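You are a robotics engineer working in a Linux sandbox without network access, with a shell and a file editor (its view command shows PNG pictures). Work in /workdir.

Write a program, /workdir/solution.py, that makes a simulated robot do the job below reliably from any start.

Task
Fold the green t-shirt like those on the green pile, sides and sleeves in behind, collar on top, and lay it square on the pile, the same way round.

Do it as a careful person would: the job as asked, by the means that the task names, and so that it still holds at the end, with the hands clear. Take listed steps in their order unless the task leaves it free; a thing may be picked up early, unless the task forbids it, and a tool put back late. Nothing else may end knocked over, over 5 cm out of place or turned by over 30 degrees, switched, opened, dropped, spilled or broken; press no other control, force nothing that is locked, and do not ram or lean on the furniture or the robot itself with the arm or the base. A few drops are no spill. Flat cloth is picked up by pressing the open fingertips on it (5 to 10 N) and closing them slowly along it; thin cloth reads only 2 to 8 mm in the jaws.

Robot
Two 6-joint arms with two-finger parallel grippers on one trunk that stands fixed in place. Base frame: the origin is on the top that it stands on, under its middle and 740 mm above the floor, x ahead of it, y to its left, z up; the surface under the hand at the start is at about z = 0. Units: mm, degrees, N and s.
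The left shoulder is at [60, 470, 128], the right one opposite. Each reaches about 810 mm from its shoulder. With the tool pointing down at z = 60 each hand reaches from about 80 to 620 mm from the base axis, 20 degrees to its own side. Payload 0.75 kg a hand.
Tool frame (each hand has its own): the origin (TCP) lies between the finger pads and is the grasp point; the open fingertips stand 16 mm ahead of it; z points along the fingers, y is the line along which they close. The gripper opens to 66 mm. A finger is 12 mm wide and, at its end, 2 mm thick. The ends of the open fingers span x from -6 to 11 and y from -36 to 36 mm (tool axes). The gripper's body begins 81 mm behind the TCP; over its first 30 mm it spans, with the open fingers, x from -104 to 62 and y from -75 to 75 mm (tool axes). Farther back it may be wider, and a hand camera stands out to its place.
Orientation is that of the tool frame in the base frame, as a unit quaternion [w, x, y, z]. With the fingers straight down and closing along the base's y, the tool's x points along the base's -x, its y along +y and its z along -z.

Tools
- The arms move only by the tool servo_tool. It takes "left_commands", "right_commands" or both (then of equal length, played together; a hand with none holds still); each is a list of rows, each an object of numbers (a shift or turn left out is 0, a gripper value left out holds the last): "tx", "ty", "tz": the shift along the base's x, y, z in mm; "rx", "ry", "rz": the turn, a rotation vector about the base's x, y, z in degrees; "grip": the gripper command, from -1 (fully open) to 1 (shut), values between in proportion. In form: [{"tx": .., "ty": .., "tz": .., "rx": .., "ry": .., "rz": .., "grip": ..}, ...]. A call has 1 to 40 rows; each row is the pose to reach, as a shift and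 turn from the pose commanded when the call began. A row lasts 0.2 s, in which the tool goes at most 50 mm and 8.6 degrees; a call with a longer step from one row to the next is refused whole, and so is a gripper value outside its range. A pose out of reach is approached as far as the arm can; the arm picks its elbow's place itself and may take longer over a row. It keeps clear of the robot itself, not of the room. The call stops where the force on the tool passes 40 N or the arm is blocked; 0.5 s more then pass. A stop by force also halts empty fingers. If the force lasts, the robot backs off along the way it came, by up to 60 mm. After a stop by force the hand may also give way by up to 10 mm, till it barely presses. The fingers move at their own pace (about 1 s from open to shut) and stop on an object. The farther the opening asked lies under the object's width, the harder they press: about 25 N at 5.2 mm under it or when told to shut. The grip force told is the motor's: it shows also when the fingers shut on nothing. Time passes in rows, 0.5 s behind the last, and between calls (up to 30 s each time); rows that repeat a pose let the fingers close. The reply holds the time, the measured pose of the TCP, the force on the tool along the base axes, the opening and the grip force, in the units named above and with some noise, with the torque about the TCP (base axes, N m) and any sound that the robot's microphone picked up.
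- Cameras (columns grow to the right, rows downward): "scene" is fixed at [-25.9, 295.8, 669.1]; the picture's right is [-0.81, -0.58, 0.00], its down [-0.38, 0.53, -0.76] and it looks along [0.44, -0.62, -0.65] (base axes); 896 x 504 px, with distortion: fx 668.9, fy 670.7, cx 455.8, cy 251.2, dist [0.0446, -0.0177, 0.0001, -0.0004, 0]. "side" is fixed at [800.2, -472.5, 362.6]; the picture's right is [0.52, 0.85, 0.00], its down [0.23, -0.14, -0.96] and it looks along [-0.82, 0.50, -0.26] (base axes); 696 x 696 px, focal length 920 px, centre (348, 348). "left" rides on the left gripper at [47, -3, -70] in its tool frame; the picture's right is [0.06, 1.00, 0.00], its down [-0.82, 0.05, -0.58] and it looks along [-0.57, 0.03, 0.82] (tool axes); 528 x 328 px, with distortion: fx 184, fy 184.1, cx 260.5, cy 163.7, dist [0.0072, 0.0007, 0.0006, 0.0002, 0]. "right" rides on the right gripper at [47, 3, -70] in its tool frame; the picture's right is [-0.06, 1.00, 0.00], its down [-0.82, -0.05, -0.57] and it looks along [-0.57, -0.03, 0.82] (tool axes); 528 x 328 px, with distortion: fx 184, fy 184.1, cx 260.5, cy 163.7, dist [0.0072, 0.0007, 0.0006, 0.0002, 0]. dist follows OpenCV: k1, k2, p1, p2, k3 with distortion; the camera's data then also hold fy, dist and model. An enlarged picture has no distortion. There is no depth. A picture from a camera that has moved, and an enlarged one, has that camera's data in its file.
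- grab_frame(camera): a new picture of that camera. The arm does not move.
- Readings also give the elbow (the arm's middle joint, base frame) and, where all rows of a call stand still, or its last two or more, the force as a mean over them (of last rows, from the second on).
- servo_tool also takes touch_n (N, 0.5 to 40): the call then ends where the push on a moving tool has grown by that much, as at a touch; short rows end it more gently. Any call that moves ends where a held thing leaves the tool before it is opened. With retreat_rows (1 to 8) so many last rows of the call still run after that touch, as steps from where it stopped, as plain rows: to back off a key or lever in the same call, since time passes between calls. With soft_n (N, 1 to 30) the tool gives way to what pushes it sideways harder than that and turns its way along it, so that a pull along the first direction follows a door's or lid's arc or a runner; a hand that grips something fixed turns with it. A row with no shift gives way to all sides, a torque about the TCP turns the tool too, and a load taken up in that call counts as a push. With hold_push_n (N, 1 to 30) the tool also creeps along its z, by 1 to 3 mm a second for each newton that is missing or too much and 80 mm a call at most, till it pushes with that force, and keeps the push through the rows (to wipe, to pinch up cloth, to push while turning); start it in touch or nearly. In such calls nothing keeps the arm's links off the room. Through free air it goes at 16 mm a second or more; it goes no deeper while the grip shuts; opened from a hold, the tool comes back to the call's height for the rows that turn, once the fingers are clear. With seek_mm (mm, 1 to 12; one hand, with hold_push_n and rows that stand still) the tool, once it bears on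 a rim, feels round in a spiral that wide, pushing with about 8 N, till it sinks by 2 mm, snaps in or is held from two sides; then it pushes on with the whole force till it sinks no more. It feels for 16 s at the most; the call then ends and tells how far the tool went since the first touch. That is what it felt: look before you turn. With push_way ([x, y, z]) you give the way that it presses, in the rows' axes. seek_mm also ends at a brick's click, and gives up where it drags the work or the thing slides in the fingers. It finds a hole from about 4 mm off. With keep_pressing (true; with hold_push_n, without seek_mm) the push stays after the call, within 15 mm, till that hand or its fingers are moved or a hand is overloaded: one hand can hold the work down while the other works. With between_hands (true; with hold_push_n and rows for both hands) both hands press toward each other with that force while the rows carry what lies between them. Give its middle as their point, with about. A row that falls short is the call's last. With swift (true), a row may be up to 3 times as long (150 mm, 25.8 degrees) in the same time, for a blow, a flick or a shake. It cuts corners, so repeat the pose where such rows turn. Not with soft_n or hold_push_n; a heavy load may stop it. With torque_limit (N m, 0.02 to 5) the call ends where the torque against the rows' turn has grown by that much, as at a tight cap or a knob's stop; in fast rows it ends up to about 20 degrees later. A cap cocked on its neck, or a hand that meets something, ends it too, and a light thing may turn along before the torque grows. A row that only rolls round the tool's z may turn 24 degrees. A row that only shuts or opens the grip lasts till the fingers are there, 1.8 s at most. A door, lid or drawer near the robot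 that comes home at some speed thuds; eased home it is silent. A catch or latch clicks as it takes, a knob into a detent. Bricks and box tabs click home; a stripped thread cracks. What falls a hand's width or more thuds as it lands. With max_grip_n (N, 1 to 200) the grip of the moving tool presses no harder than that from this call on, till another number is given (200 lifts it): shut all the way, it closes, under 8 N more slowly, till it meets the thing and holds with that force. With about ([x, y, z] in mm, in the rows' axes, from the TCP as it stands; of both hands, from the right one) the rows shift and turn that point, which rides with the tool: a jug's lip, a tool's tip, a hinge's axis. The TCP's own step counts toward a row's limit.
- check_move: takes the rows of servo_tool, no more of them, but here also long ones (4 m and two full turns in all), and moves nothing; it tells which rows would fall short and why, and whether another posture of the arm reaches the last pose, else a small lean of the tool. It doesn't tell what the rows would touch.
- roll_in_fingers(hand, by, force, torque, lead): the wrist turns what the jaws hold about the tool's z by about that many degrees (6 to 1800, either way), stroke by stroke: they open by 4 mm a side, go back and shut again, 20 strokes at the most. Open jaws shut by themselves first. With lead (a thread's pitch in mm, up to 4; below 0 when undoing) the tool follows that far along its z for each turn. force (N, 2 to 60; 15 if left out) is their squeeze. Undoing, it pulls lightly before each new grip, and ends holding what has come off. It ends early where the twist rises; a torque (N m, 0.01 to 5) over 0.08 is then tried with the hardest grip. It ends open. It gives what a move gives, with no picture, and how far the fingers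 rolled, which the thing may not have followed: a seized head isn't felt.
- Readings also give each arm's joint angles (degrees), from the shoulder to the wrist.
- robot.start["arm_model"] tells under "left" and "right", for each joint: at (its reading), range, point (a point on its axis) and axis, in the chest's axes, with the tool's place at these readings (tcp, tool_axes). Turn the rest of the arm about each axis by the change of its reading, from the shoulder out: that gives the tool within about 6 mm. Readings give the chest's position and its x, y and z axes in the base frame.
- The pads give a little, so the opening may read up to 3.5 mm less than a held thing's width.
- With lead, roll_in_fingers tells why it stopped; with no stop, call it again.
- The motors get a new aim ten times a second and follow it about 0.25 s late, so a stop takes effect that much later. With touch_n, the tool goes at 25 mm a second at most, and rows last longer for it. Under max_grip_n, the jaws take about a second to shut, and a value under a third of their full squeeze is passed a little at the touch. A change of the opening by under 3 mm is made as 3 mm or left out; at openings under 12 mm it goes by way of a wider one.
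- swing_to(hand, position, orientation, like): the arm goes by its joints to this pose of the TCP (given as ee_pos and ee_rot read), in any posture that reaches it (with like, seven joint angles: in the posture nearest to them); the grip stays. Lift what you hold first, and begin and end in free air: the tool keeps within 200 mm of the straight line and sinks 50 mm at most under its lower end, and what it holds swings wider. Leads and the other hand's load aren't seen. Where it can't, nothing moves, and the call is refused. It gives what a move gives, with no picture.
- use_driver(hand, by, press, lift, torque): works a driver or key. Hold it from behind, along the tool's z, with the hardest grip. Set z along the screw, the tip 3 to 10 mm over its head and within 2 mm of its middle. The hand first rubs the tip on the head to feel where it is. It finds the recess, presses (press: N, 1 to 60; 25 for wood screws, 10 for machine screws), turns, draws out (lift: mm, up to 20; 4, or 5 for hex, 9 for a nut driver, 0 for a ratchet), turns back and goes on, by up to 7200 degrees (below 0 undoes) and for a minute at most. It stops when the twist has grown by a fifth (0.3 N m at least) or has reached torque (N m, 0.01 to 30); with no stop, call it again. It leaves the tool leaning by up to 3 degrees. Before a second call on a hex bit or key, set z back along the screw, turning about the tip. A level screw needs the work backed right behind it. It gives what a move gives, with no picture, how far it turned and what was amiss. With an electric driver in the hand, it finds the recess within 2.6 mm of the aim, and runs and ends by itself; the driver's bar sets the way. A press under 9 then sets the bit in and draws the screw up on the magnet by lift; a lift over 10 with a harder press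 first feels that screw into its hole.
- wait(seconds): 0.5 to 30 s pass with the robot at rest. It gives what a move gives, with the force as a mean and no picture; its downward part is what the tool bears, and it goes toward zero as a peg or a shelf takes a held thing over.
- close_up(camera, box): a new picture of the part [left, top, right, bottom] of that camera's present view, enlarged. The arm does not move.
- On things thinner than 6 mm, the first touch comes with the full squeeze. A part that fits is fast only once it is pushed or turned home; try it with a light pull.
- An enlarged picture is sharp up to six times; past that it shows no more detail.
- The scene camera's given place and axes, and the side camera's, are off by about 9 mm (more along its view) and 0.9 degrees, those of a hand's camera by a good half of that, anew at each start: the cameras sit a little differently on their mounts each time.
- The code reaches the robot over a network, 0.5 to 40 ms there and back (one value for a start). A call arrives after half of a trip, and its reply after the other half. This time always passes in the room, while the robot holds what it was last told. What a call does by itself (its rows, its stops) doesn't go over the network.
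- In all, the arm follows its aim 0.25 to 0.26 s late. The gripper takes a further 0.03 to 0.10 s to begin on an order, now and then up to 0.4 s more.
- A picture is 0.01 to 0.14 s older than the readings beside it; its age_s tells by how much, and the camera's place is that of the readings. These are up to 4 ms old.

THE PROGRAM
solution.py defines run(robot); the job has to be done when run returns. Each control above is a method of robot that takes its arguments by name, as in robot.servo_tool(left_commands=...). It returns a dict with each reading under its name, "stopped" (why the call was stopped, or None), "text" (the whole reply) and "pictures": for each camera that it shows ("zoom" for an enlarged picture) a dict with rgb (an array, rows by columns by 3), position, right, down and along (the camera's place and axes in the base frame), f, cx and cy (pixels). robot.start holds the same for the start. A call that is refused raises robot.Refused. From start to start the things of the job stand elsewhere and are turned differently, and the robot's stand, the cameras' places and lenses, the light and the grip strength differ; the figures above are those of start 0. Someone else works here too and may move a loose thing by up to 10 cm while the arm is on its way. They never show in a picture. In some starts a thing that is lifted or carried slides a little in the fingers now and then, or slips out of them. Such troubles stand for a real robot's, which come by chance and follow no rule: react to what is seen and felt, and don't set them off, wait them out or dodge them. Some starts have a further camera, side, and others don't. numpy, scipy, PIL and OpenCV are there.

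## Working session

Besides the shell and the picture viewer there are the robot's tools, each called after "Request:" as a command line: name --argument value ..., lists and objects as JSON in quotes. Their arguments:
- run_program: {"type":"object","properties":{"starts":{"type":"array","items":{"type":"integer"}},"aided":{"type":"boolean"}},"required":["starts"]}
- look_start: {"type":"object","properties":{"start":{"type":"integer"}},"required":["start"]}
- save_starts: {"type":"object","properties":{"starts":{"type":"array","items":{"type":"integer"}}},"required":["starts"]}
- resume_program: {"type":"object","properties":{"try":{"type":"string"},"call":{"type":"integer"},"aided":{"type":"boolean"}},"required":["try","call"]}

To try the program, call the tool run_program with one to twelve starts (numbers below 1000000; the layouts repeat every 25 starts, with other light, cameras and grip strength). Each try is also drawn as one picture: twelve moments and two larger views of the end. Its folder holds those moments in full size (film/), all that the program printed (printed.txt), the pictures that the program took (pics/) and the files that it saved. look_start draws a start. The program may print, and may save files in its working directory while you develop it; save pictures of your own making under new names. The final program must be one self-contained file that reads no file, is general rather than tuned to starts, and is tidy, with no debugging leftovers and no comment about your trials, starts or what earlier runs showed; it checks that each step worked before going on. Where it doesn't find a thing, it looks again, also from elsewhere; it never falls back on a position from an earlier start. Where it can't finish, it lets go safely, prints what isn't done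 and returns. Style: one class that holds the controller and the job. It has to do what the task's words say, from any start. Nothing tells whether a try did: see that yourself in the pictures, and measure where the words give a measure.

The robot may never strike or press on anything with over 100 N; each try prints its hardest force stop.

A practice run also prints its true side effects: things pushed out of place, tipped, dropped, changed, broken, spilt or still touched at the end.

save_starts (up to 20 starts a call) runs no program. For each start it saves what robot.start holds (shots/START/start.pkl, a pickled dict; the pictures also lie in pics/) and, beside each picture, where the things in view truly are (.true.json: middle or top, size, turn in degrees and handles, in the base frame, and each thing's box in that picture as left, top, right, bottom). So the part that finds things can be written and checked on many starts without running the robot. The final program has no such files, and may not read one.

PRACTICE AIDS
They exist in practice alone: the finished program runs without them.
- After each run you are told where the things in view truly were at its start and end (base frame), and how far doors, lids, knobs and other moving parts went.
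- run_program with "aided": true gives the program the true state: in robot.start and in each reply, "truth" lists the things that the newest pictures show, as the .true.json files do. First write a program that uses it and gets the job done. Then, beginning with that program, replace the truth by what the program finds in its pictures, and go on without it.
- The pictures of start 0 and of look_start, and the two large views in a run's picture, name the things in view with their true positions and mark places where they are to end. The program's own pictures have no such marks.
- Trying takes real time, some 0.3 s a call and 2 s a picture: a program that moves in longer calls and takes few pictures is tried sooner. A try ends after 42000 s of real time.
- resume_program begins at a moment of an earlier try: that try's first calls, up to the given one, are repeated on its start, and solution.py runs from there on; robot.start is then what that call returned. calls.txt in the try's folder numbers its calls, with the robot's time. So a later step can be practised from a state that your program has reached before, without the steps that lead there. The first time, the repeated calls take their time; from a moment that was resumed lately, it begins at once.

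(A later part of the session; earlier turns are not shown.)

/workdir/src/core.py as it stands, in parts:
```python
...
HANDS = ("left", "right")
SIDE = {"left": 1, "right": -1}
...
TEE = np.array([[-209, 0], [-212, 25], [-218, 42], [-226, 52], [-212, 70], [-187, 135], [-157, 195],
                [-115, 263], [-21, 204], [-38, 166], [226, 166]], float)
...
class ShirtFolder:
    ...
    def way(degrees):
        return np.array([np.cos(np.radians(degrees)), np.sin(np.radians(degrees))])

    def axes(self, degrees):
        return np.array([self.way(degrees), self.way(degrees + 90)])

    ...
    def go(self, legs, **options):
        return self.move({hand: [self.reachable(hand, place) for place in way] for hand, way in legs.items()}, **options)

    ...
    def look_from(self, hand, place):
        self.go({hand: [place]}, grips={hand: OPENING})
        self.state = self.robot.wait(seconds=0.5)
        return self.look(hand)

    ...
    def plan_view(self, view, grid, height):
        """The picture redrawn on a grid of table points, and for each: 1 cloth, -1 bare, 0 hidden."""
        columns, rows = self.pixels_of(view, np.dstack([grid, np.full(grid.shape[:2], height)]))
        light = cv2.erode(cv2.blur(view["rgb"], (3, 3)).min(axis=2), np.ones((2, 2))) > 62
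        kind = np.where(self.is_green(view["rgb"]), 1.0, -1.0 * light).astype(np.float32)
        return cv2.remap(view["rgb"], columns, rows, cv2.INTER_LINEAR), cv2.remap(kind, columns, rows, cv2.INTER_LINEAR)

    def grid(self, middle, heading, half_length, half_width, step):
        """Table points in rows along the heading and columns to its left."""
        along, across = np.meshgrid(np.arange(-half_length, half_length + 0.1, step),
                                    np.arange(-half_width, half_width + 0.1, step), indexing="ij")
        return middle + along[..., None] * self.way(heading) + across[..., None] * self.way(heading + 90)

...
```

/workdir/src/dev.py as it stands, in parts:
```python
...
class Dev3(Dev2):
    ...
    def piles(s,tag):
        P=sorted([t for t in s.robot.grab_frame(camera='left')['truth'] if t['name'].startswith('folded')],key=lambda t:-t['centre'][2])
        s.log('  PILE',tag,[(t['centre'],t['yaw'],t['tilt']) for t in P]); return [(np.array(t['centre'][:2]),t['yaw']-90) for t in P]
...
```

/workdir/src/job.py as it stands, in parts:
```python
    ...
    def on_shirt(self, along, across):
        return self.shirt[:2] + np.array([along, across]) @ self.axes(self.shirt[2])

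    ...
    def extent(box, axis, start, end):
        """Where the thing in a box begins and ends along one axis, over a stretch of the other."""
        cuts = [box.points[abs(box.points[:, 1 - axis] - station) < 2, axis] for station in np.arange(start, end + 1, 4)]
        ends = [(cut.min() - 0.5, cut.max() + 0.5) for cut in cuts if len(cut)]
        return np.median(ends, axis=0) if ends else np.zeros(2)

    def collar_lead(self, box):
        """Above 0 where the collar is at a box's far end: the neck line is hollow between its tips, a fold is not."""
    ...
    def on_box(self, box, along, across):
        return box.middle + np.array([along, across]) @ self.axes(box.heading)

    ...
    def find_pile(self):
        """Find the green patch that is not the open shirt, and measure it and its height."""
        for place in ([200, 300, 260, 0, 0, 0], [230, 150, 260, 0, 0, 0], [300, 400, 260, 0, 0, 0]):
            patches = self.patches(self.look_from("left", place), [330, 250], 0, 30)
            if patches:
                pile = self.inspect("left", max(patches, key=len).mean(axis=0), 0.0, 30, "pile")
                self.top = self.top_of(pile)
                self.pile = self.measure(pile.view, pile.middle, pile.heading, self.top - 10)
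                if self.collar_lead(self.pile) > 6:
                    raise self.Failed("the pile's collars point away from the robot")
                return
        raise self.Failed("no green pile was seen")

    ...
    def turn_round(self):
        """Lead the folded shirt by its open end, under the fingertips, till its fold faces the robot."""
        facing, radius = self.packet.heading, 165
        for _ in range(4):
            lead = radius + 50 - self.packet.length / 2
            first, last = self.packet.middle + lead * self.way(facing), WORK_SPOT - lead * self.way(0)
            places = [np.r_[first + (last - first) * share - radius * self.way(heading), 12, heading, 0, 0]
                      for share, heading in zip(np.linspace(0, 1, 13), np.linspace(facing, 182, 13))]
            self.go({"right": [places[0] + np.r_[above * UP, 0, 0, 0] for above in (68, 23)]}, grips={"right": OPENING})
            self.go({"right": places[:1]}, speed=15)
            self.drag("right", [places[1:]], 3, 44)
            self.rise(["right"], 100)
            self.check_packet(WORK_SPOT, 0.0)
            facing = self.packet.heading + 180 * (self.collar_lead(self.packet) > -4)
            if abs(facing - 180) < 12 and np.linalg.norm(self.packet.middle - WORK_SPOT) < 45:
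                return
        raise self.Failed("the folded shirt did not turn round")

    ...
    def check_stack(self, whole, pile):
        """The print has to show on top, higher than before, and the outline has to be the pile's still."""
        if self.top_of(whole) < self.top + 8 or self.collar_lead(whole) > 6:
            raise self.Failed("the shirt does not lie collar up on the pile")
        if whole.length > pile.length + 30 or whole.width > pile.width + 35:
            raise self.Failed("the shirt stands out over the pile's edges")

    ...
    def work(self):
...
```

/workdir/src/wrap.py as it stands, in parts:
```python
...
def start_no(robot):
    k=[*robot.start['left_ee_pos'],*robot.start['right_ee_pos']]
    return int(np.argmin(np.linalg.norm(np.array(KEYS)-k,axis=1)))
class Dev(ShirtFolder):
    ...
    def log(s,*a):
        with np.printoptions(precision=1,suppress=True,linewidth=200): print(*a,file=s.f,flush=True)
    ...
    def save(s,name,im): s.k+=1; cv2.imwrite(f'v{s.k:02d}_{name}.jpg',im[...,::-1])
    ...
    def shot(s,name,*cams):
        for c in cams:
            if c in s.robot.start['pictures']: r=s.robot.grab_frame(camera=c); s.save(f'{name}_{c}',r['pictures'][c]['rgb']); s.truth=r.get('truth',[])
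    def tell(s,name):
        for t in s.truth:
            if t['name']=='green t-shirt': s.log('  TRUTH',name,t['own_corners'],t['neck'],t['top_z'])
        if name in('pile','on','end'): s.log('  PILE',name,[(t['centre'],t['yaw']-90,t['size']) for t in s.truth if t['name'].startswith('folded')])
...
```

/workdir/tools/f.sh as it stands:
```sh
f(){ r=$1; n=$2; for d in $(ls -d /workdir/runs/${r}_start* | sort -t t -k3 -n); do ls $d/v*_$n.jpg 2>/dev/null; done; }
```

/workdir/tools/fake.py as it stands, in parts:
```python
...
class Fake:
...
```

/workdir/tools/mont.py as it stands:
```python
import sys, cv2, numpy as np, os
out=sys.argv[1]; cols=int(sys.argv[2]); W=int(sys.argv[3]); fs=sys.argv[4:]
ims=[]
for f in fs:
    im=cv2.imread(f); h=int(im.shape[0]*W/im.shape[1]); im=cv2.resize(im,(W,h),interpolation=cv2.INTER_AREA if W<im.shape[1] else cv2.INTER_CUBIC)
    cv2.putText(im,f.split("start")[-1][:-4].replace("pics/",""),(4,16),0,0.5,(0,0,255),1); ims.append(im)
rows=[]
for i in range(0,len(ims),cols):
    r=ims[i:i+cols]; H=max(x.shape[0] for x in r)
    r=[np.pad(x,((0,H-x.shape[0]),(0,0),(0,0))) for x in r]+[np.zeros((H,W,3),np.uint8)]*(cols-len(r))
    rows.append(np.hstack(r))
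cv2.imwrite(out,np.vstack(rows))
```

```bash
cd /workdir; sed -i 's/self.collar_lead(self.pile) > 6/self.collar_lead(self.pile) > 4/; s/self.collar_lead(self.packet) > -4/self.collar_lead(self.packet) > -2/; s/self.collar_lead(whole) > 6/self.collar_lead(whole) > 4/' src/job.py
python - <<'E'
s=open('/workdir/src/wrap.py').read()
a=s.index("    def tell(s,name):")
s=s[:a]+'''    def piles(s): return sorted([t for t in s.truth if t['name'].startswith('folded')],key=lambda t:-t['centre'][2])
    def tell(s,name):
        for t in s.truth:
            if t['name']=='green t-shirt':
                s.log('  TRUTH',name,t['own_corners'],t['neck'],t['top_z'])
                if name in('on','sm','pat','end') and s.piles():
                    p=s.piles()[0]; f=lambda q:np.round((np.array(q)[...,:2]-p['centre'][:2])@s.axes(p['yaw']-90).T)
                    s.log('  REL',name,' '.join(f'{a:.0f},{b:.0f}' for a,b in f(t['corners'])),'mid',f(t['centre']),'neck',f(t['neck']),t['neck'][2],'top',t['top_z'],'low',f(s.piles()[-1]['centre']))
        if name in('pile','end'): s.log('  PILE',name,[(t['centre'][:2],t['yaw']-90) for t in s.piles()])
    def plan(s,name,mid,heading,z,hl,hw,ref=None):
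        im=s.plan_view(s.view,s.grid(np.array(mid,float),heading+180,hl,hw,1.),z)[0].copy()
        if ref: cv2.rectangle(im,(int(hw-ref[1]/2),int(hl-ref[0]/2)),(int(hw+ref[1]/2),int(hl+ref[0]/2)),(255,80,0),1)
        s.save(name+'_top',im)
    stage=None
    def inspect(s,hand,middle,heading,height,what):
        b=super().inspect(hand,middle,heading,height,what)
        name=s.stage if what!='pile' or height>(s.top or 99) else 'pile'
        s.log('BOX',name,b.middle,round(b.heading,1),'L',round(b.length,1),'W',round(b.width,1),'fill',round(len(b.points)*4/b.length/b.width,3),'collar',round(s.collar_lead(b),1),'top',s.top)
        P=s.piles() if what=='pile' else []
        m,a=(P[0]['centre'][:2],P[0]['yaw']-90) if P else (b.middle,b.heading)
        s.plan(name,m,a,height,150,140,(229,189)); s.tell(name)
        if name in('sm','pat'): s.shot(name,'side')
        return b
    def overlook(s,hand):
        v=super().overlook(hand); name=s.stage
        s.log('OVER',name,s.shirt[:3],v['matched']); s.tell(name)
        if name in('L','R'): s.plan(name,s.shirt[:2],s.shirt[2],7,260,290 if name=='L' else 150)
        s.stage='again'
        return v
    def swing_over(s,hand,*a):
        s.log('SWING',hand,np.array(a)); super().swing_over(hand,*a); s.stage=hand[0].upper()
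    def carry_hem(s,b,least):
        s.log('STRIP',b.middle,round(b.heading,1),'L',round(b.length,1),'W',np.array([np.ptp(s.extent(b,1,a,a+8)) for a in range(-185,200,64)]))
        s.stage='H'; return super().carry_hem(b,least)
    def turn_round(s): s.stage='S'; super().turn_round(); s.stage='S2'
    def top_of(s,b): t=super().top_of(b); s.log('TOP',t); return t
    def smooth(s,pile): super().smooth(pile); s.stage='sm'
    def push_pile(s,*a):
        if s.stage in('sm','pat'): s.stage='end'
        return super().push_pile(*a)
    def survey_shirt(s):
        super().survey_shirt(); s.log('shirt',s.shirt,[v[0].get('matched') for v in s.views])
    def trial(s):
        try: s.work()
        except Exception: s.log(traceback.format_exc()); print(traceback.format_exc()[-300:])
        pickle.dump(s.views,open('views.pkl','wb'))
'''
open('/workdir/src/wrap.py','w').write(s)
E
cat > exp/e14.py <<'E'
class Pat(Dev):
    def smooth(s,pile):
        super().smooth(pile)
        s.go({'right':[[300,-150,200,90,0,10]]})
        s.inspect('left',pile.middle,pile.heading,s.top+14,'pile')
        def both(across,above):
            return {h:[np.r_[s.on_box(pile,78,side*across),s.top+above,pile.heading-90*side,-side*35*s.way(pile.heading+90)]] for h,side in SIDE.items()}
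        s.go(both(100,120),grips=dict.fromkeys(HANDS,30))
        a,b=(72,72) if s.var<6 else (50,80)
        s.go(both(a,65)); s.go(both(a,16),speed=12); s.go(both(b,16),speed=8); s.go(both(b+12,110))
        s.stage='pat'
def run(robot):
    global HEM_SHORT,HOLD_BACK,CUFF_DROP
    s=Pat(robot); var=s.var=start_no(robot)%12
    HEM_SHORT,HOLD_BACK=[(20,48),(32,56),(42,64)][var%3]
    CUFF_DROP=dict(zip(HANDS,[(22,30),(32,40)][var//3%2]))
    s.trial()
E
cat src/core.py src/job.py src/wrap.py exp/e14.py > solution.py
cat > tools/dry.py <<'E'
# dry run with canned perception: finds programming errors and refused rows
import sys,os,pickle,numpy as np
sys.path.insert(0,'/workdir/tools'); from fake import Fake
os.makedirs('/tmp/dry',exist_ok=True); os.chdir('/tmp/dry')
exec(open('/workdir/solution.py').read())
def box(m,h,L,W,height=12):
    a,b=np.meshgrid(np.arange(-L/2,L/2,2.),np.arange(-W/2,W/2,2.))
    return SimpleNamespace(middle=np.array(m,float),heading=h,length=L,width=W,height=height,view=None,points=np.c_[a.ravel(),b.ravel()])
C=ShirtFolder
def survey(s): s.shirt=np.r_[285,-100,0,TEE.ravel()]
C.survey_shirt=survey
HOME=[float(x) for x in sys.argv[1:4]] or [400,289,6]
def fp(s): s.top=42; s.pile=box(HOME[:2],HOME[2],223,177,32)
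C.find_pile=fp
cnt={'n':0}
def cb(s,v,side,line):
    cnt['n']+=1; k=(cnt['n']-1)%3
    if k==0: return np.array([[-74.5,217.6]]*100)
    if k==1: return np.array([[210,166.]]*100)
    return np.zeros((0,2))
C.cloth_beyond=cb
def ov(s,h): v=s.look_from(h,np.r_[s.on_shirt(-155,50+50*SIDE[h]),284,0,0,0]); v['matched']=0; return v
C.overlook=ov
C.measure=lambda s,v,m,h,z: box(m,h,452,184,z) if z==7 else box(m,h,226,186 if z==12 else 177,z)
C.top_of=lambda s,b:70
C.collar_lead=lambda s,b: 3
hold={'n':0}
def holds(s,least): hold['n']+=1; return least not in(1.5,3.4)
C.holds=holds
run(Fake(0))
E
python tools/dry.py; python tools/dry.py 350 352 -32; python tools/dry.py 250 380 25
```

```text
The shirt lies folded on the pile.
The shirt lies folded on the pile.
The shirt lies folded on the pile.
```

Request:
run_program --starts '[50,51,52,53,54,55,56,57,58,59,60,61]' --aided true

```text
start 50: the program ran to its end; ended at 241 s after 148 calls; force stops 0; side effects: none; picture: runs/017_start50/film.png
truly, at the start (base frame, mm): green t-shirt middle [279.0, -100.0, 2.0], its own corners (two of the hem, then the upper outer ends) [[510.0, 67.0, 2.0], [511.0, -266.0, 2.0], [164.0, -352.0, 3.0], [164.0, 153.0, 3.0]], the middle of its top edge [76.0, -100.0, 2.0], 100% lying open; folded green t-shirt middle [387.0, 282.0, 31.0], turned 80.0 degrees; folded green t-shirt middle [391.0, 295.0, 10.0], turned 77.0 degrees
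truly, at the end (base frame, mm): green t-shirt middle [401.0, 288.0, 54.0], its own corners (two of the hem, then the upper outer ends) [[305.0, 269.0, 45.0], [313.0, 348.0, 43.0], [387.0, 252.0, 49.0], [397.0, 311.0, 50.0]], the middle of its top edge [288.0, 291.0, 43.0], 27% lying open; folded green t-shirt middle [384.0, 285.0, 31.0], turned 79.0 degrees; folded green t-shirt middle [385.0, 292.0, 10.0], turned 78.0 degrees
The shirt lies folded on the pile.

start 51: the program ran to its end; ended at 248 s after 151 calls; force stops 0; side effects: none; picture: runs/017_start51/film.png
truly, at the start (base frame, mm): green t-shirt middle [279.0, -100.0, 2.0], its own corners (two of the hem, then the upper outer ends) [[510.0, 67.0, 2.0], [510.0, -266.0, 2.0], [164.0, -352.0, 3.0], [164.0, 152.0, 3.0]], the middle of its top edge [76.0, -100.0, 2.0], 100% lying open; folded green t-shirt middle [374.0, 283.0, 31.0], turned 107.0 degrees; folded green t-shirt middle [372.0, 287.0, 10.0], turned 104.0 degrees
truly, at the end (base frame, mm): green t-shirt middle [388.0, 295.0, 54.0], its own corners (two of the hem, then the upper outer ends) [[295.0, 234.0, 55.0], [298.0, 284.0, 49.0], [396.0, 236.0, 51.0], [348.0, 342.0, 58.0]], the middle of its top edge [287.0, 266.0, 49.0], 25% lying open; folded green t-shirt middle [376.0, 287.0, 31.0], turned 107.0 degrees; folded green t-shirt middle [375.0, 286.0, 10.0], turned 106.0 degrees
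The shirt lies folded on the pile.

start 52: the program ran to its end; ended at 237 s after 148 calls; force stops 0; side effects: none; picture: runs/017_start52/film.png
truly, at the start (base frame, mm): green t-shirt middle [279.0, -100.0, 2.0], its own corners (two of the hem, then the upper outer ends) [[510.0, 67.0, 2.0], [510.0, -266.0, 2.0], [164.0, -352.0, 3.0], [164.0, 152.0, 3.0]], the middle of its top edge [76.0, -100.0, 2.0], 100% lying open; folded green t-shirt middle [247.0, 269.0, 31.0], turned 85.0 degrees; folded green t-shirt middle [249.0, 282.0, 10.0], turned 83.0 degrees
truly, at the end (base frame, mm): green t-shirt middle [275.0, 264.0, 56.0], its own corners (two of the hem, then the upper outer ends) [[184.0, 240.0, 49.0], [196.0, 323.0, 48.0], [246.0, 228.0, 46.0], [248.0, 298.0, 59.0]], the middle of its top edge [176.0, 285.0, 50.0], 27% lying open; folded green t-shirt middle [263.0, 272.0, 31.0], turned 86.0 degrees; folded green t-shirt middle [262.0, 274.0, 10.0], turned 84.0 degrees
The shirt lies folded on the pile.

start 53: the program ran to its end; ended at 237 s after 148 calls; force stops 0; side effects: none; picture: runs/017_start53/film.png
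truly, at the start (base frame, mm): green t-shirt middle [279.0, -100.0, 2.0], its own corners (two of the hem, then the upper outer ends) [[510.0, 67.0, 2.0], [511.0, -266.0, 2.0], [164.0, -352.0, 3.0], [164.0, 153.0, 3.0]], the middle of its top edge [76.0, -100.0, 2.0], 100% lying open; folded green t-shirt middle [350.0, 247.0, 31.0], turned 94.0 degrees; folded green t-shirt middle [348.0, 253.0, 10.0], turned 92.0 degrees
truly, at the end (base frame, mm): green t-shirt middle [360.0, 250.0, 54.0], its own corners (two of the hem, then the upper outer ends) [[271.0, 188.0, 45.0], [276.0, 261.0, 54.0], [359.0, 211.0, 46.0], [344.0, 274.0, 51.0]], the middle of its top edge [248.0, 245.0, 44.0], 27% lying open; folded green t-shirt middle [345.0, 252.0, 31.0], turned 90.0 degrees; folded green t-shirt middle [344.0, 251.0, 10.0], turned 90.0 degrees
The shirt lies folded on the pile.

start 54: the program ran to its end; ended at 244 s after 148 calls; force stops 0; side effects: none; picture: runs/017_start54/film.png
truly, at the start (base frame, mm): green t-shirt middle [279.0, -100.0, 2.0], its own corners (two of the hem, then the upper outer ends) [[510.0, 67.0, 2.0], [510.0, -266.0, 2.0], [164.0, -352.0, 3.0], [164.0, 152.0, 3.0]], the middle of its top edge [76.0, -100.0, 2.0], 100% lying open; folded green t-shirt middle [359.0, 368.0, 31.0], turned 90.0 degrees; folded green t-shirt middle [360.0, 377.0, 10.0], turned 88.0 degrees
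truly, at the end (base frame, mm): green t-shirt middle [384.0, 365.0, 55.0], its own corners (two of the hem, then the upper outer ends) [[308.0, 374.0, 56.0], [292.0, 398.0, 50.0], [343.0, 323.0, 54.0], [373.0, 368.0, 56.0]], the middle of its top edge [280.0, 358.0, 48.0], 25% lying open; folded green t-shirt middle [367.0, 368.0, 31.0], turned 88.0 degrees; folded green t-shirt middle [367.0, 371.0, 10.0], turned 86.0 degrees
The shirt lies folded on the pile.

start 55: the program ran to its end; ended at 245 s after 148 calls; force stops 0; side effects: none; picture: runs/017_start55/film.png
truly, at the start (base frame, mm): green t-shirt middle [279.0, -100.0, 2.0], its own corners (two of the hem, then the upper outer ends) [[510.0, 67.0, 2.0], [510.0, -266.0, 2.0], [164.0, -352.0, 3.0], [164.0, 152.0, 3.0]], the middle of its top edge [76.0, -100.0, 2.0], 100% lying open; folded green t-shirt middle [359.0, 378.0, 31.0], turned 93.0 degrees; folded green t-shirt middle [358.0, 385.0, 10.0], turned 91.0 degrees
truly, at the end (base frame, mm): green t-shirt middle [361.0, 377.0, 54.0], its own corners (two of the hem, then the upper outer ends) [[278.0, 344.0, 48.0], [266.0, 390.0, 56.0], [351.0, 328.0, 51.0], [344.0, 409.0, 53.0]], the middle of its top edge [252.0, 372.0, 43.0], 26% lying open; folded green t-shirt middle [351.0, 384.0, 31.0], turned 91.0 degrees; folded green t-shirt middle [350.0, 383.0, 10.0], turned 89.0 degrees
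The shirt lies folded on the pile.

start 56: the program ran to its end; ended at 198 s after 138 calls; force stops 4, the hardest at 49 N; side effects: sports pile was pushed out of place; picture: runs/017_start56/film.png
truly, at the start (base frame, mm): green t-shirt middle [279.0, -100.0, 2.0], its own corners (two of the hem, then the upper outer ends) [[510.0, 67.0, 2.0], [510.0, -266.0, 2.0], [164.0, -352.0, 3.0], [164.0, 152.0, 3.0]], the middle of its top edge [76.0, -100.0, 2.0], 100% lying open; folded green t-shirt middle [317.0, 309.0, 31.0], turned 115.0 degrees; folded green t-shirt middle [315.0, 319.0, 10.0], turned 113.0 degrees
truly, at the end (base frame, mm): green t-shirt middle [248.0, -130.0, 11.0], its own corners (two of the hem, then the upper outer ends) [[343.0, -161.0, 7.0], [338.0, -71.0, 24.0], [282.0, -182.0, 9.0], [272.0, -74.0, 8.0]], the middle of its top edge [357.0, -130.0, 2.0], 28% lying open; folded green t-shirt middle [361.0, 186.0, 31.0], turned 102.0 degrees; folded green t-shirt middle [356.0, 199.0, 10.0], turned 99.0 degrees
Stopped: the pile does not slide as pushed. Not done: laying it on the pile.

start 57: the program ran to its end; ended at 243 s after 148 calls; force stops 0; side effects: none; picture: runs/017_start57/film.png
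truly, at the start (base frame, mm): green t-shirt middle [279.0, -100.0, 2.0], its own corners (two of the hem, then the upper outer ends) [[510.0, 67.0, 2.0], [510.0, -266.0, 2.0], [164.0, -352.0, 3.0], [164.0, 152.0, 3.0]], the middle of its top edge [76.0, -100.0, 2.0], 100% lying open; folded green t-shirt middle [357.0, 386.0, 31.0], turned 81.0 degrees; folded green t-shirt middle [360.0, 399.0, 10.0], turned 79.0 degrees
truly, at the end (base frame, mm): green t-shirt middle [354.0, 380.0, 53.0], its own corners (two of the hem, then the upper outer ends) [[267.0, 363.0, 49.0], [273.0, 426.0, 52.0], [311.0, 330.0, 52.0], [327.0, 439.0, 56.0]], the middle of its top edge [256.0, 389.0, 45.0], 26% lying open; folded green t-shirt middle [342.0, 388.0, 31.0], turned 77.0 degrees; folded green t-shirt middle [342.0, 392.0, 10.0], turned 77.0 degrees
The shirt lies folded on the pile.

start 58: the program ran to its end; ended at 246 s after 151 calls; force stops 0; side effects: none; picture: runs/017_start58/film.png
truly, at the start (base frame, mm): green t-shirt middle [279.0, -100.0, 2.0], its own corners (two of the hem, then the upper outer ends) [[510.0, 67.0, 2.0], [510.0, -266.0, 2.0], [164.0, -352.0, 3.0], [164.0, 152.0, 3.0]], the middle of its top edge [76.0, -100.0, 2.0], 100% lying open; folded green t-shirt middle [349.0, 352.0, 31.0], turned 113.0 degrees; folded green t-shirt middle [346.0, 361.0, 10.0], turned 111.0 degrees
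truly, at the end (base frame, mm): green t-shirt middle [366.0, 364.0, 53.0], its own corners (two of the hem, then the upper outer ends) [[309.0, 294.0, 49.0], [280.0, 356.0, 58.0], [374.0, 318.0, 47.0], [340.0, 386.0, 51.0]], the middle of its top edge [279.0, 330.0, 47.0], 28% lying open; folded green t-shirt middle [353.0, 358.0, 31.0], turned 112.0 degrees; folded green t-shirt middle [352.0, 357.0, 10.0], turned 109.0 degrees
The shirt lies folded on the pile.

start 59: the program ran to its end; ended at 239 s after 151 calls; force stops 0; side effects: none; picture: runs/017_start59/film.png
truly, at the start (base frame, mm): green t-shirt middle [279.0, -100.0, 2.0], its own corners (two of the hem, then the upper outer ends) [[510.0, 67.0, 2.0], [510.0, -266.0, 2.0], [164.0, -352.0, 3.0], [164.0, 152.0, 3.0]], the middle of its top edge [76.0, -100.0, 2.0], 100% lying open; folded green t-shirt middle [271.0, 291.0, 31.0], turned 74.0 degrees; folded green t-shirt middle [276.0, 298.0, 10.0], turned 71.0 degrees
truly, at the end (base frame, mm): green t-shirt middle [285.0, 284.0, 52.0], its own corners (two of the hem, then the upper outer ends) [[184.0, 266.0, 51.0], [206.0, 351.0, 48.0], [234.0, 254.0, 54.0], [273.0, 314.0, 50.0]], the middle of its top edge [174.0, 311.0, 48.0], 29% lying open; folded green t-shirt middle [274.0, 297.0, 31.0], turned 72.0 degrees; folded green t-shirt middle [273.0, 293.0, 10.0], turned 72.0 degrees
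The shirt lies folded on the pile.

start 60: the program ran to its end; ended at 248 s after 149 calls; force stops 0; side effects: none; picture: runs/017_start60/film.png
truly, at the start (base frame, mm): green t-shirt middle [279.0, -100.0, 2.0], its own corners (two of the hem, then the upper outer ends) [[510.0, 67.0, 2.0], [511.0, -266.0, 2.0], [164.0, -352.0, 3.0], [164.0, 153.0, 3.0]], the middle of its top edge [76.0, -100.0, 2.0], 100% lying open; folded green t-shirt middle [384.0, 286.0, 31.0], turned 98.0 degrees; folded green t-shirt middle [382.0, 289.0, 10.0], turned 96.0 degrees
truly, at the end (base frame, mm): green t-shirt middle [399.0, 297.0, 54.0], its own corners (two of the hem, then the upper outer ends) [[310.0, 241.0, 52.0], [287.0, 317.0, 44.0], [398.0, 245.0, 50.0], [384.0, 353.0, 55.0]], the middle of its top edge [298.0, 273.0, 43.0], 26% lying open; folded green t-shirt middle [389.0, 294.0, 31.0], turned 98.0 degrees; folded green t-shirt middle [386.0, 290.0, 10.0], turned 97.0 degrees
Stopped: the shirt does not lie collar up on the pile. Not done: laying it on the pile.

start 61: the program ran to its end; ended at 258 s after 169 calls; force stops 0; side effects: none; picture: runs/017_start61/film.png
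truly, at the start (base frame, mm): green t-shirt middle [279.0, -100.0, 2.0], its own corners (two of the hem, then the upper outer ends) [[510.0, 67.0, 2.0], [511.0, -266.0, 2.0], [164.0, -352.0, 3.0], [164.0, 153.0, 3.0]], the middle of its top edge [76.0, -100.0, 2.0], 100% lying open; folded green t-shirt middle [305.0, 345.0, 31.0], turned 92.0 degrees; folded green t-shirt middle [306.0, 352.0, 10.0], turned 90.0 degrees
truly, at the end (base frame, mm): green t-shirt middle [299.0, 376.0, 58.0], its own corners (two of the hem, then the upper outer ends) [[176.0, 275.0, 52.0], [189.0, 373.0, 56.0], [284.0, 312.0, 58.0], [271.0, 404.0, 63.0]], the middle of its top edge [292.0, 456.0, 56.0], 28% lying open; folded green t-shirt middle [267.0, 342.0, 31.0], turned 96.0 degrees; folded green t-shirt middle [259.0, 338.0, 10.0], turned 95.0 degrees
Stopped: the shirt stands out over the pile's edges. Not done: laying it on the pile.
```

```bash
cd /workdir; . tools/f.sh; python tools/mont.py /tmp/a.png 6 280 $(f 017 sm_top) $(f 017 pat_top); for d in runs/017_start*; do echo ${d#runs/}; grep -E "REL|STRIP|TOP|BOX (H|S|sm|pat|end) |SWING" $d/log.txt | sed 's/ fill.*collar/ c/; s/ top [0-9.]*$/&/' | cut -c1-130 | grep -vE "REL end|BOX end|BOX pat|SWING.*217"; done
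```

```text
017_start50
TOP 41.0
STRIP [ 291.  -104.7] 0.8 L 453.6 W [177.1 177.1 171.1 171.  173.1 177.1 181. ]
BOX H [ 177.4 -107.1] 0.3 L 236.5 W 179.4 c -9.7 top 41.0
BOX S [ 264. -136.] 0.0 L 232.0 W 179.0 c 8.1 top 41.0
BOX sm [389.9 159.2] 12.0 L 227.2 W 188.2 c -5.7 top 41.0
  REL sm -96,82 -85,-98 116,-74 102,104 mid [17.  6.] neck [-95. -11.] 43.0 top 77.0 low [-2.  0.]
  REL pat -96,82 -84,-98 116,-74 103,103 mid [17.  6.] neck [-95. -11.] 43.0 top 76.0 low [-2.  0.]
TOP 73.0
017_start51
TOP 43.0
SWING left [-74.6 219.4  91. ]
SWING right [-74.6 219.4  91. ]
STRIP [291.9 -94.2] 1.9 L 454.9 W [177.2 173.4 167.4 167.4 169.6 175.6 177.3]
BOX H [186.1 -93.6] 1.9 L 232.0 W 177.0 c -9.9 top 43.0
BOX S [ 261.6 -129.6] -0.5 L 223.8 W 175.6 c 10.1 top 43.0
BOX sm [412.1 149.1] 13.0 L 225.9 W 176.8 c -1.9 top 43.0
  REL sm -87,84 -90,-98 105,-81 97,95 mid [13.  4.] neck [-92.   6.] 50.0 top 79.0 low [-3. -1.]
  REL pat -88,84 -90,-98 106,-81 101,93 mid [13.  5.] neck [-92.   6.] 50.0 top 76.0 low [-3. -1.]
TOP 69.0
017_start52
TOP 43.0
SWING left [-73.6 220.3  91.3]
SWING right [-73.6 220.3  91.3]
STRIP [298.9 -84.5] -0.3 L 462.0 W [185.1 181.1 171.1 169.  169.1 175.1 179.1]
BOX H [187.1 -74.9] 3.7 L 244.1 W 191.1 c -9.6 top 43.0
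BOX S [ 266.9 -130.3] -6.0 L 238.3 W 194.6 c 9.0 top 43.0
BOX sm [259.4 141.4] 7.0 L 220.7 W 193.4 c -3.0 top 43.0
  REL sm -84,95 -79,-105 106,-104 101,73 mid [13. -7.] neck [-87.   6.] 49.0 top 83.0 low [-2. -1.]
  REL pat -84,95 -79,-105 106,-104 103,71 mid [13. -7.] neck [-87.   6.] 49.0 top 82.0 low [-2. -1.]
TOP 81.0
017_start53
TOP 41.0
SWING left [-75.  218.2  92.2]
SWING right [-75.  218.2  92.2]
STRIP [296.9 -92.4] -1.1 L 454.0 W [189. 185. 181. 181. 183. 185. 187.]
BOX H [190.4 -89.4] -1.1 L 234.0 W 187.0 c -9.5 top 41.0
BOX S [ 259.3 -123.7] -3.0 L 230.2 W 188.1 c 9.8 top 41.0
BOX sm [365.8 144. ] 15.0 L 223.5 W 193.0 c -6.7 top 41.0
  REL sm -115,40 -60,-115 120,-86 94,102 mid [16. -2.] neck [-96.  -9.] 45.0 top 77.0 low [-1.  0.]
  REL pat -115,40 -61,-115 119,-85 97,101 mid [16. -2.] neck [-96.  -9.] 45.0 top 75.0 low [-1.  0.]
TOP 65.0
017_start54
TOP 43.0
STRIP [ 288.3 -103.6] 1.2 L 449.9 W [169.1 171.  165.1 165.1 169.  171.1 171.1]
BOX H [ 178.1 -104.9] 6.2 L 236.5 W 175.1 c -9.6 top 43.0
BOX S [ 256.1 -136.4] -2.0 L 233.0 W 174.1 c 8.9 top 43.0
BOX sm [365.2 135.8] 7.0 L 220.4 W 170.7 c -3.4 top 43.0
  REL sm -94,67 -90,-69 117,-84 103,90 mid [17.  2.] neck [-86. -12.] 49.0 top 79.0 low [-1.  1.]
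  REL pat -85,76 -92,-70 114,-91 107,77 mid [17. -2.] neck [-86. -12.] 48.0 top 76.0 low [-1.  1.]
TOP 71.0
017_start55
TOP 45.0
SWING left [-74.6 219.   89.6]
SWING right [-74.6 219.   89.6]
STRIP [ 293.3 -101.3] 0.3 L 455.2 W [179.1 177.  169.  169.  171.  177.  179. ]
BOX H [ 192.6 -103.8] 0.3 L 238.0 W 177.0 c -11.0 top 45.0
BOX S [ 256.8 -126.3] -1.5 L 233.1 W 178.7 c 10.5 top 45.0
BOX sm [383.1 136.8] 12.0 L 222.0 W 183.8 c -6.3 top 45.0
  REL sm -100,65 -95,-98 109,-88 94,88 mid [10. -8.] neck [-100.  -13.] 45.0 top 79.0 low [-3.  0.]
  REL pat -101,66 -94,-97 110,-87 93,90 mid [10. -8.] neck [-100.  -12.] 43.0 top 76.0 low [-3.  0.]
TOP 67.0
017_start56
TOP 39.0
STRIP [295.7 -98.4] 0.0 L 452.9 W [185.  183.  177.1 183.  183.  187.  189. ]
BOX H [188.  -94.9] -1.0 L 225.1 W 189.6 c -9.7 top 39.0
BOX S [ 259.7 -131.1] 2.0 L 220.0 W 189.9 c 10.2 top 39.0
017_start57
TOP 41.0
SWING left [-75.1 218.2  91.1]
SWING right [-75.1 218.2  91.1]
STRIP [290.7 -94.9] -0.0 L 456.0 W [181. 175. 169. 167. 167. 173. 175.]
BOX H [189.8 -92.9] 1.0 L 244.2 W 178.4 c -7.6 top 41.0
BOX S [ 262. -128.] 0.0 L 236.0 W 179.0 c 10.3 top 41.0
BOX sm [349.6 138.3] 14.5 L 226.9 W 182.3 c -3.8 top 41.0
  REL sm -103,64 -82,-105 118,-79 98,94 mid [13. -6.] neck [-84. -20.] 45.0 top 76.0 low [-3.  0.]
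  REL pat -103,64 -80,-106 119,-78 99,95 mid [13. -6.] neck [-85. -21.] 45.0 top 73.0 low [-3.  0.]
TOP 69.0
017_start58
TOP 41.0
SWING left [-74.6 219.7  93. ]
SWING right [-74.6 219.7  93. ]
STRIP [293.5 -94.4] 0.5 L 461.8 W [191.1 187.3 180.9 181.1 181.1 187.  187. ]
BOX H [190.5 -91.9] -0.5 L 243.2 W 192.3 c -10.1 top 41.0
BOX S [ 259.7 -128.4] -3.5 L 235.1 W 193.3 c 11.1 top 41.0
BOX sm [405.8 150.7] 11.0 L 228.1 W 191.1 c -5.5 top 41.0
  REL sm -101,72 -90,-90 113,-89 103,99 mid [14. -0.] neck [-79.   0.] 47.0 top 75.0 low [-3. -1.]
  REL pat -101,73 -91,-90 113,-89 106,99 mid [14. -0.] neck [-79.   0.] 47.0 top 72.0 low [-3. -1.]
TOP 71.0
017_start59
TOP 41.0
SWING left [-74.3 218.9  92.4]
SWING right [-74.3 218.9  92.4]
STRIP [ 296.  -101.1] 0.9 L 457.6 W [189.  186.9 179.2 183.  185.  189.2 189.2]
BOX H [ 186.8 -100.8] 6.4 L 239.7 W 192.8 c -9.5 top 41.0
BOX S [ 259.6 -133.4] -3.0 L 232.1 W 192.7 c 9.5 top 41.0
BOX sm [269.9 142.7] 12.5 L 232.8 W 191.6 c -5.8 top 41.0
  REL sm -97,78 -88,-103 117,-95 106,92 mid [14. -7.] neck [-98. -19.] 46.0 top 75.0 low [-3. -1.]
  REL pat -97,79 -89,-102 115,-99 109,87 mid [14. -8.] neck [-99. -19.] 46.0 top 74.0 low [-3. -1.]
TOP 71.0
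017_start60
TOP 45.0
SWING left [-73.8 220.9  91. ]
SWING right [-73.8 220.9  91. ]
STRIP [ 299.8 -102.3] 0.8 L 464.3 W [177.2 175.3 173.2 179.2 185.2 187.3 189.4]
BOX H [ 192.6 -100.2] -0.2 L 228.0 W 186.1 c -10.2 top 45.0
BOX S [ 265. -128.] 0.0 L 222.0 W 187.0 c 9.5 top 45.0
BOX sm [415.3 146.9] 12.0 L 214.3 W 188.9 c -4.1 top 45.0
  REL sm -96,93 -86,-100 106,-86 93,91 mid [10.  0.] neck [-94.  -9.] 43.0 top 80.0 low [-2. -1.]
  REL pat -96,93 -86,-100 106,-85 93,91 mid [10.  1.] neck [-94.  -9.] 43.0 top 78.0 low [-2. -1.]
TOP 45.0
017_start61
TOP 41.0
SWING left [-74.4 219.2  91. ]
SWING right [-74.4 219.2  91. ]
STRIP [ 292.6 -101. ] 1.5 L 466.3 W [181.2 179.2 175.2 181.  183.2 187.2 192.9]
BOX H [179.  -98.4] 1.5 L 238.0 W 192.0 c -9.9 top 41.0
BOX S [ 258. -132.] 0.0 L 232.0 W 191.0 c 11.4 top 41.0
BOX sm [330.7 157. ] 19.5 L 252.1 W 201.8 c -4.7 top 41.0
  REL sm -74,91 -75,-113 136,-36 104,108 mid [35. 25.] neck [ 27. 107.] 87.0 top 93.0 low [-2.  0.]
  REL pat -74,91 -76,-111 130,-33 98,121 mid [34. 29.] neck [ 24. 123.] 65.0 top 92.0 low [-2.  0.]
TOP 71.0
```

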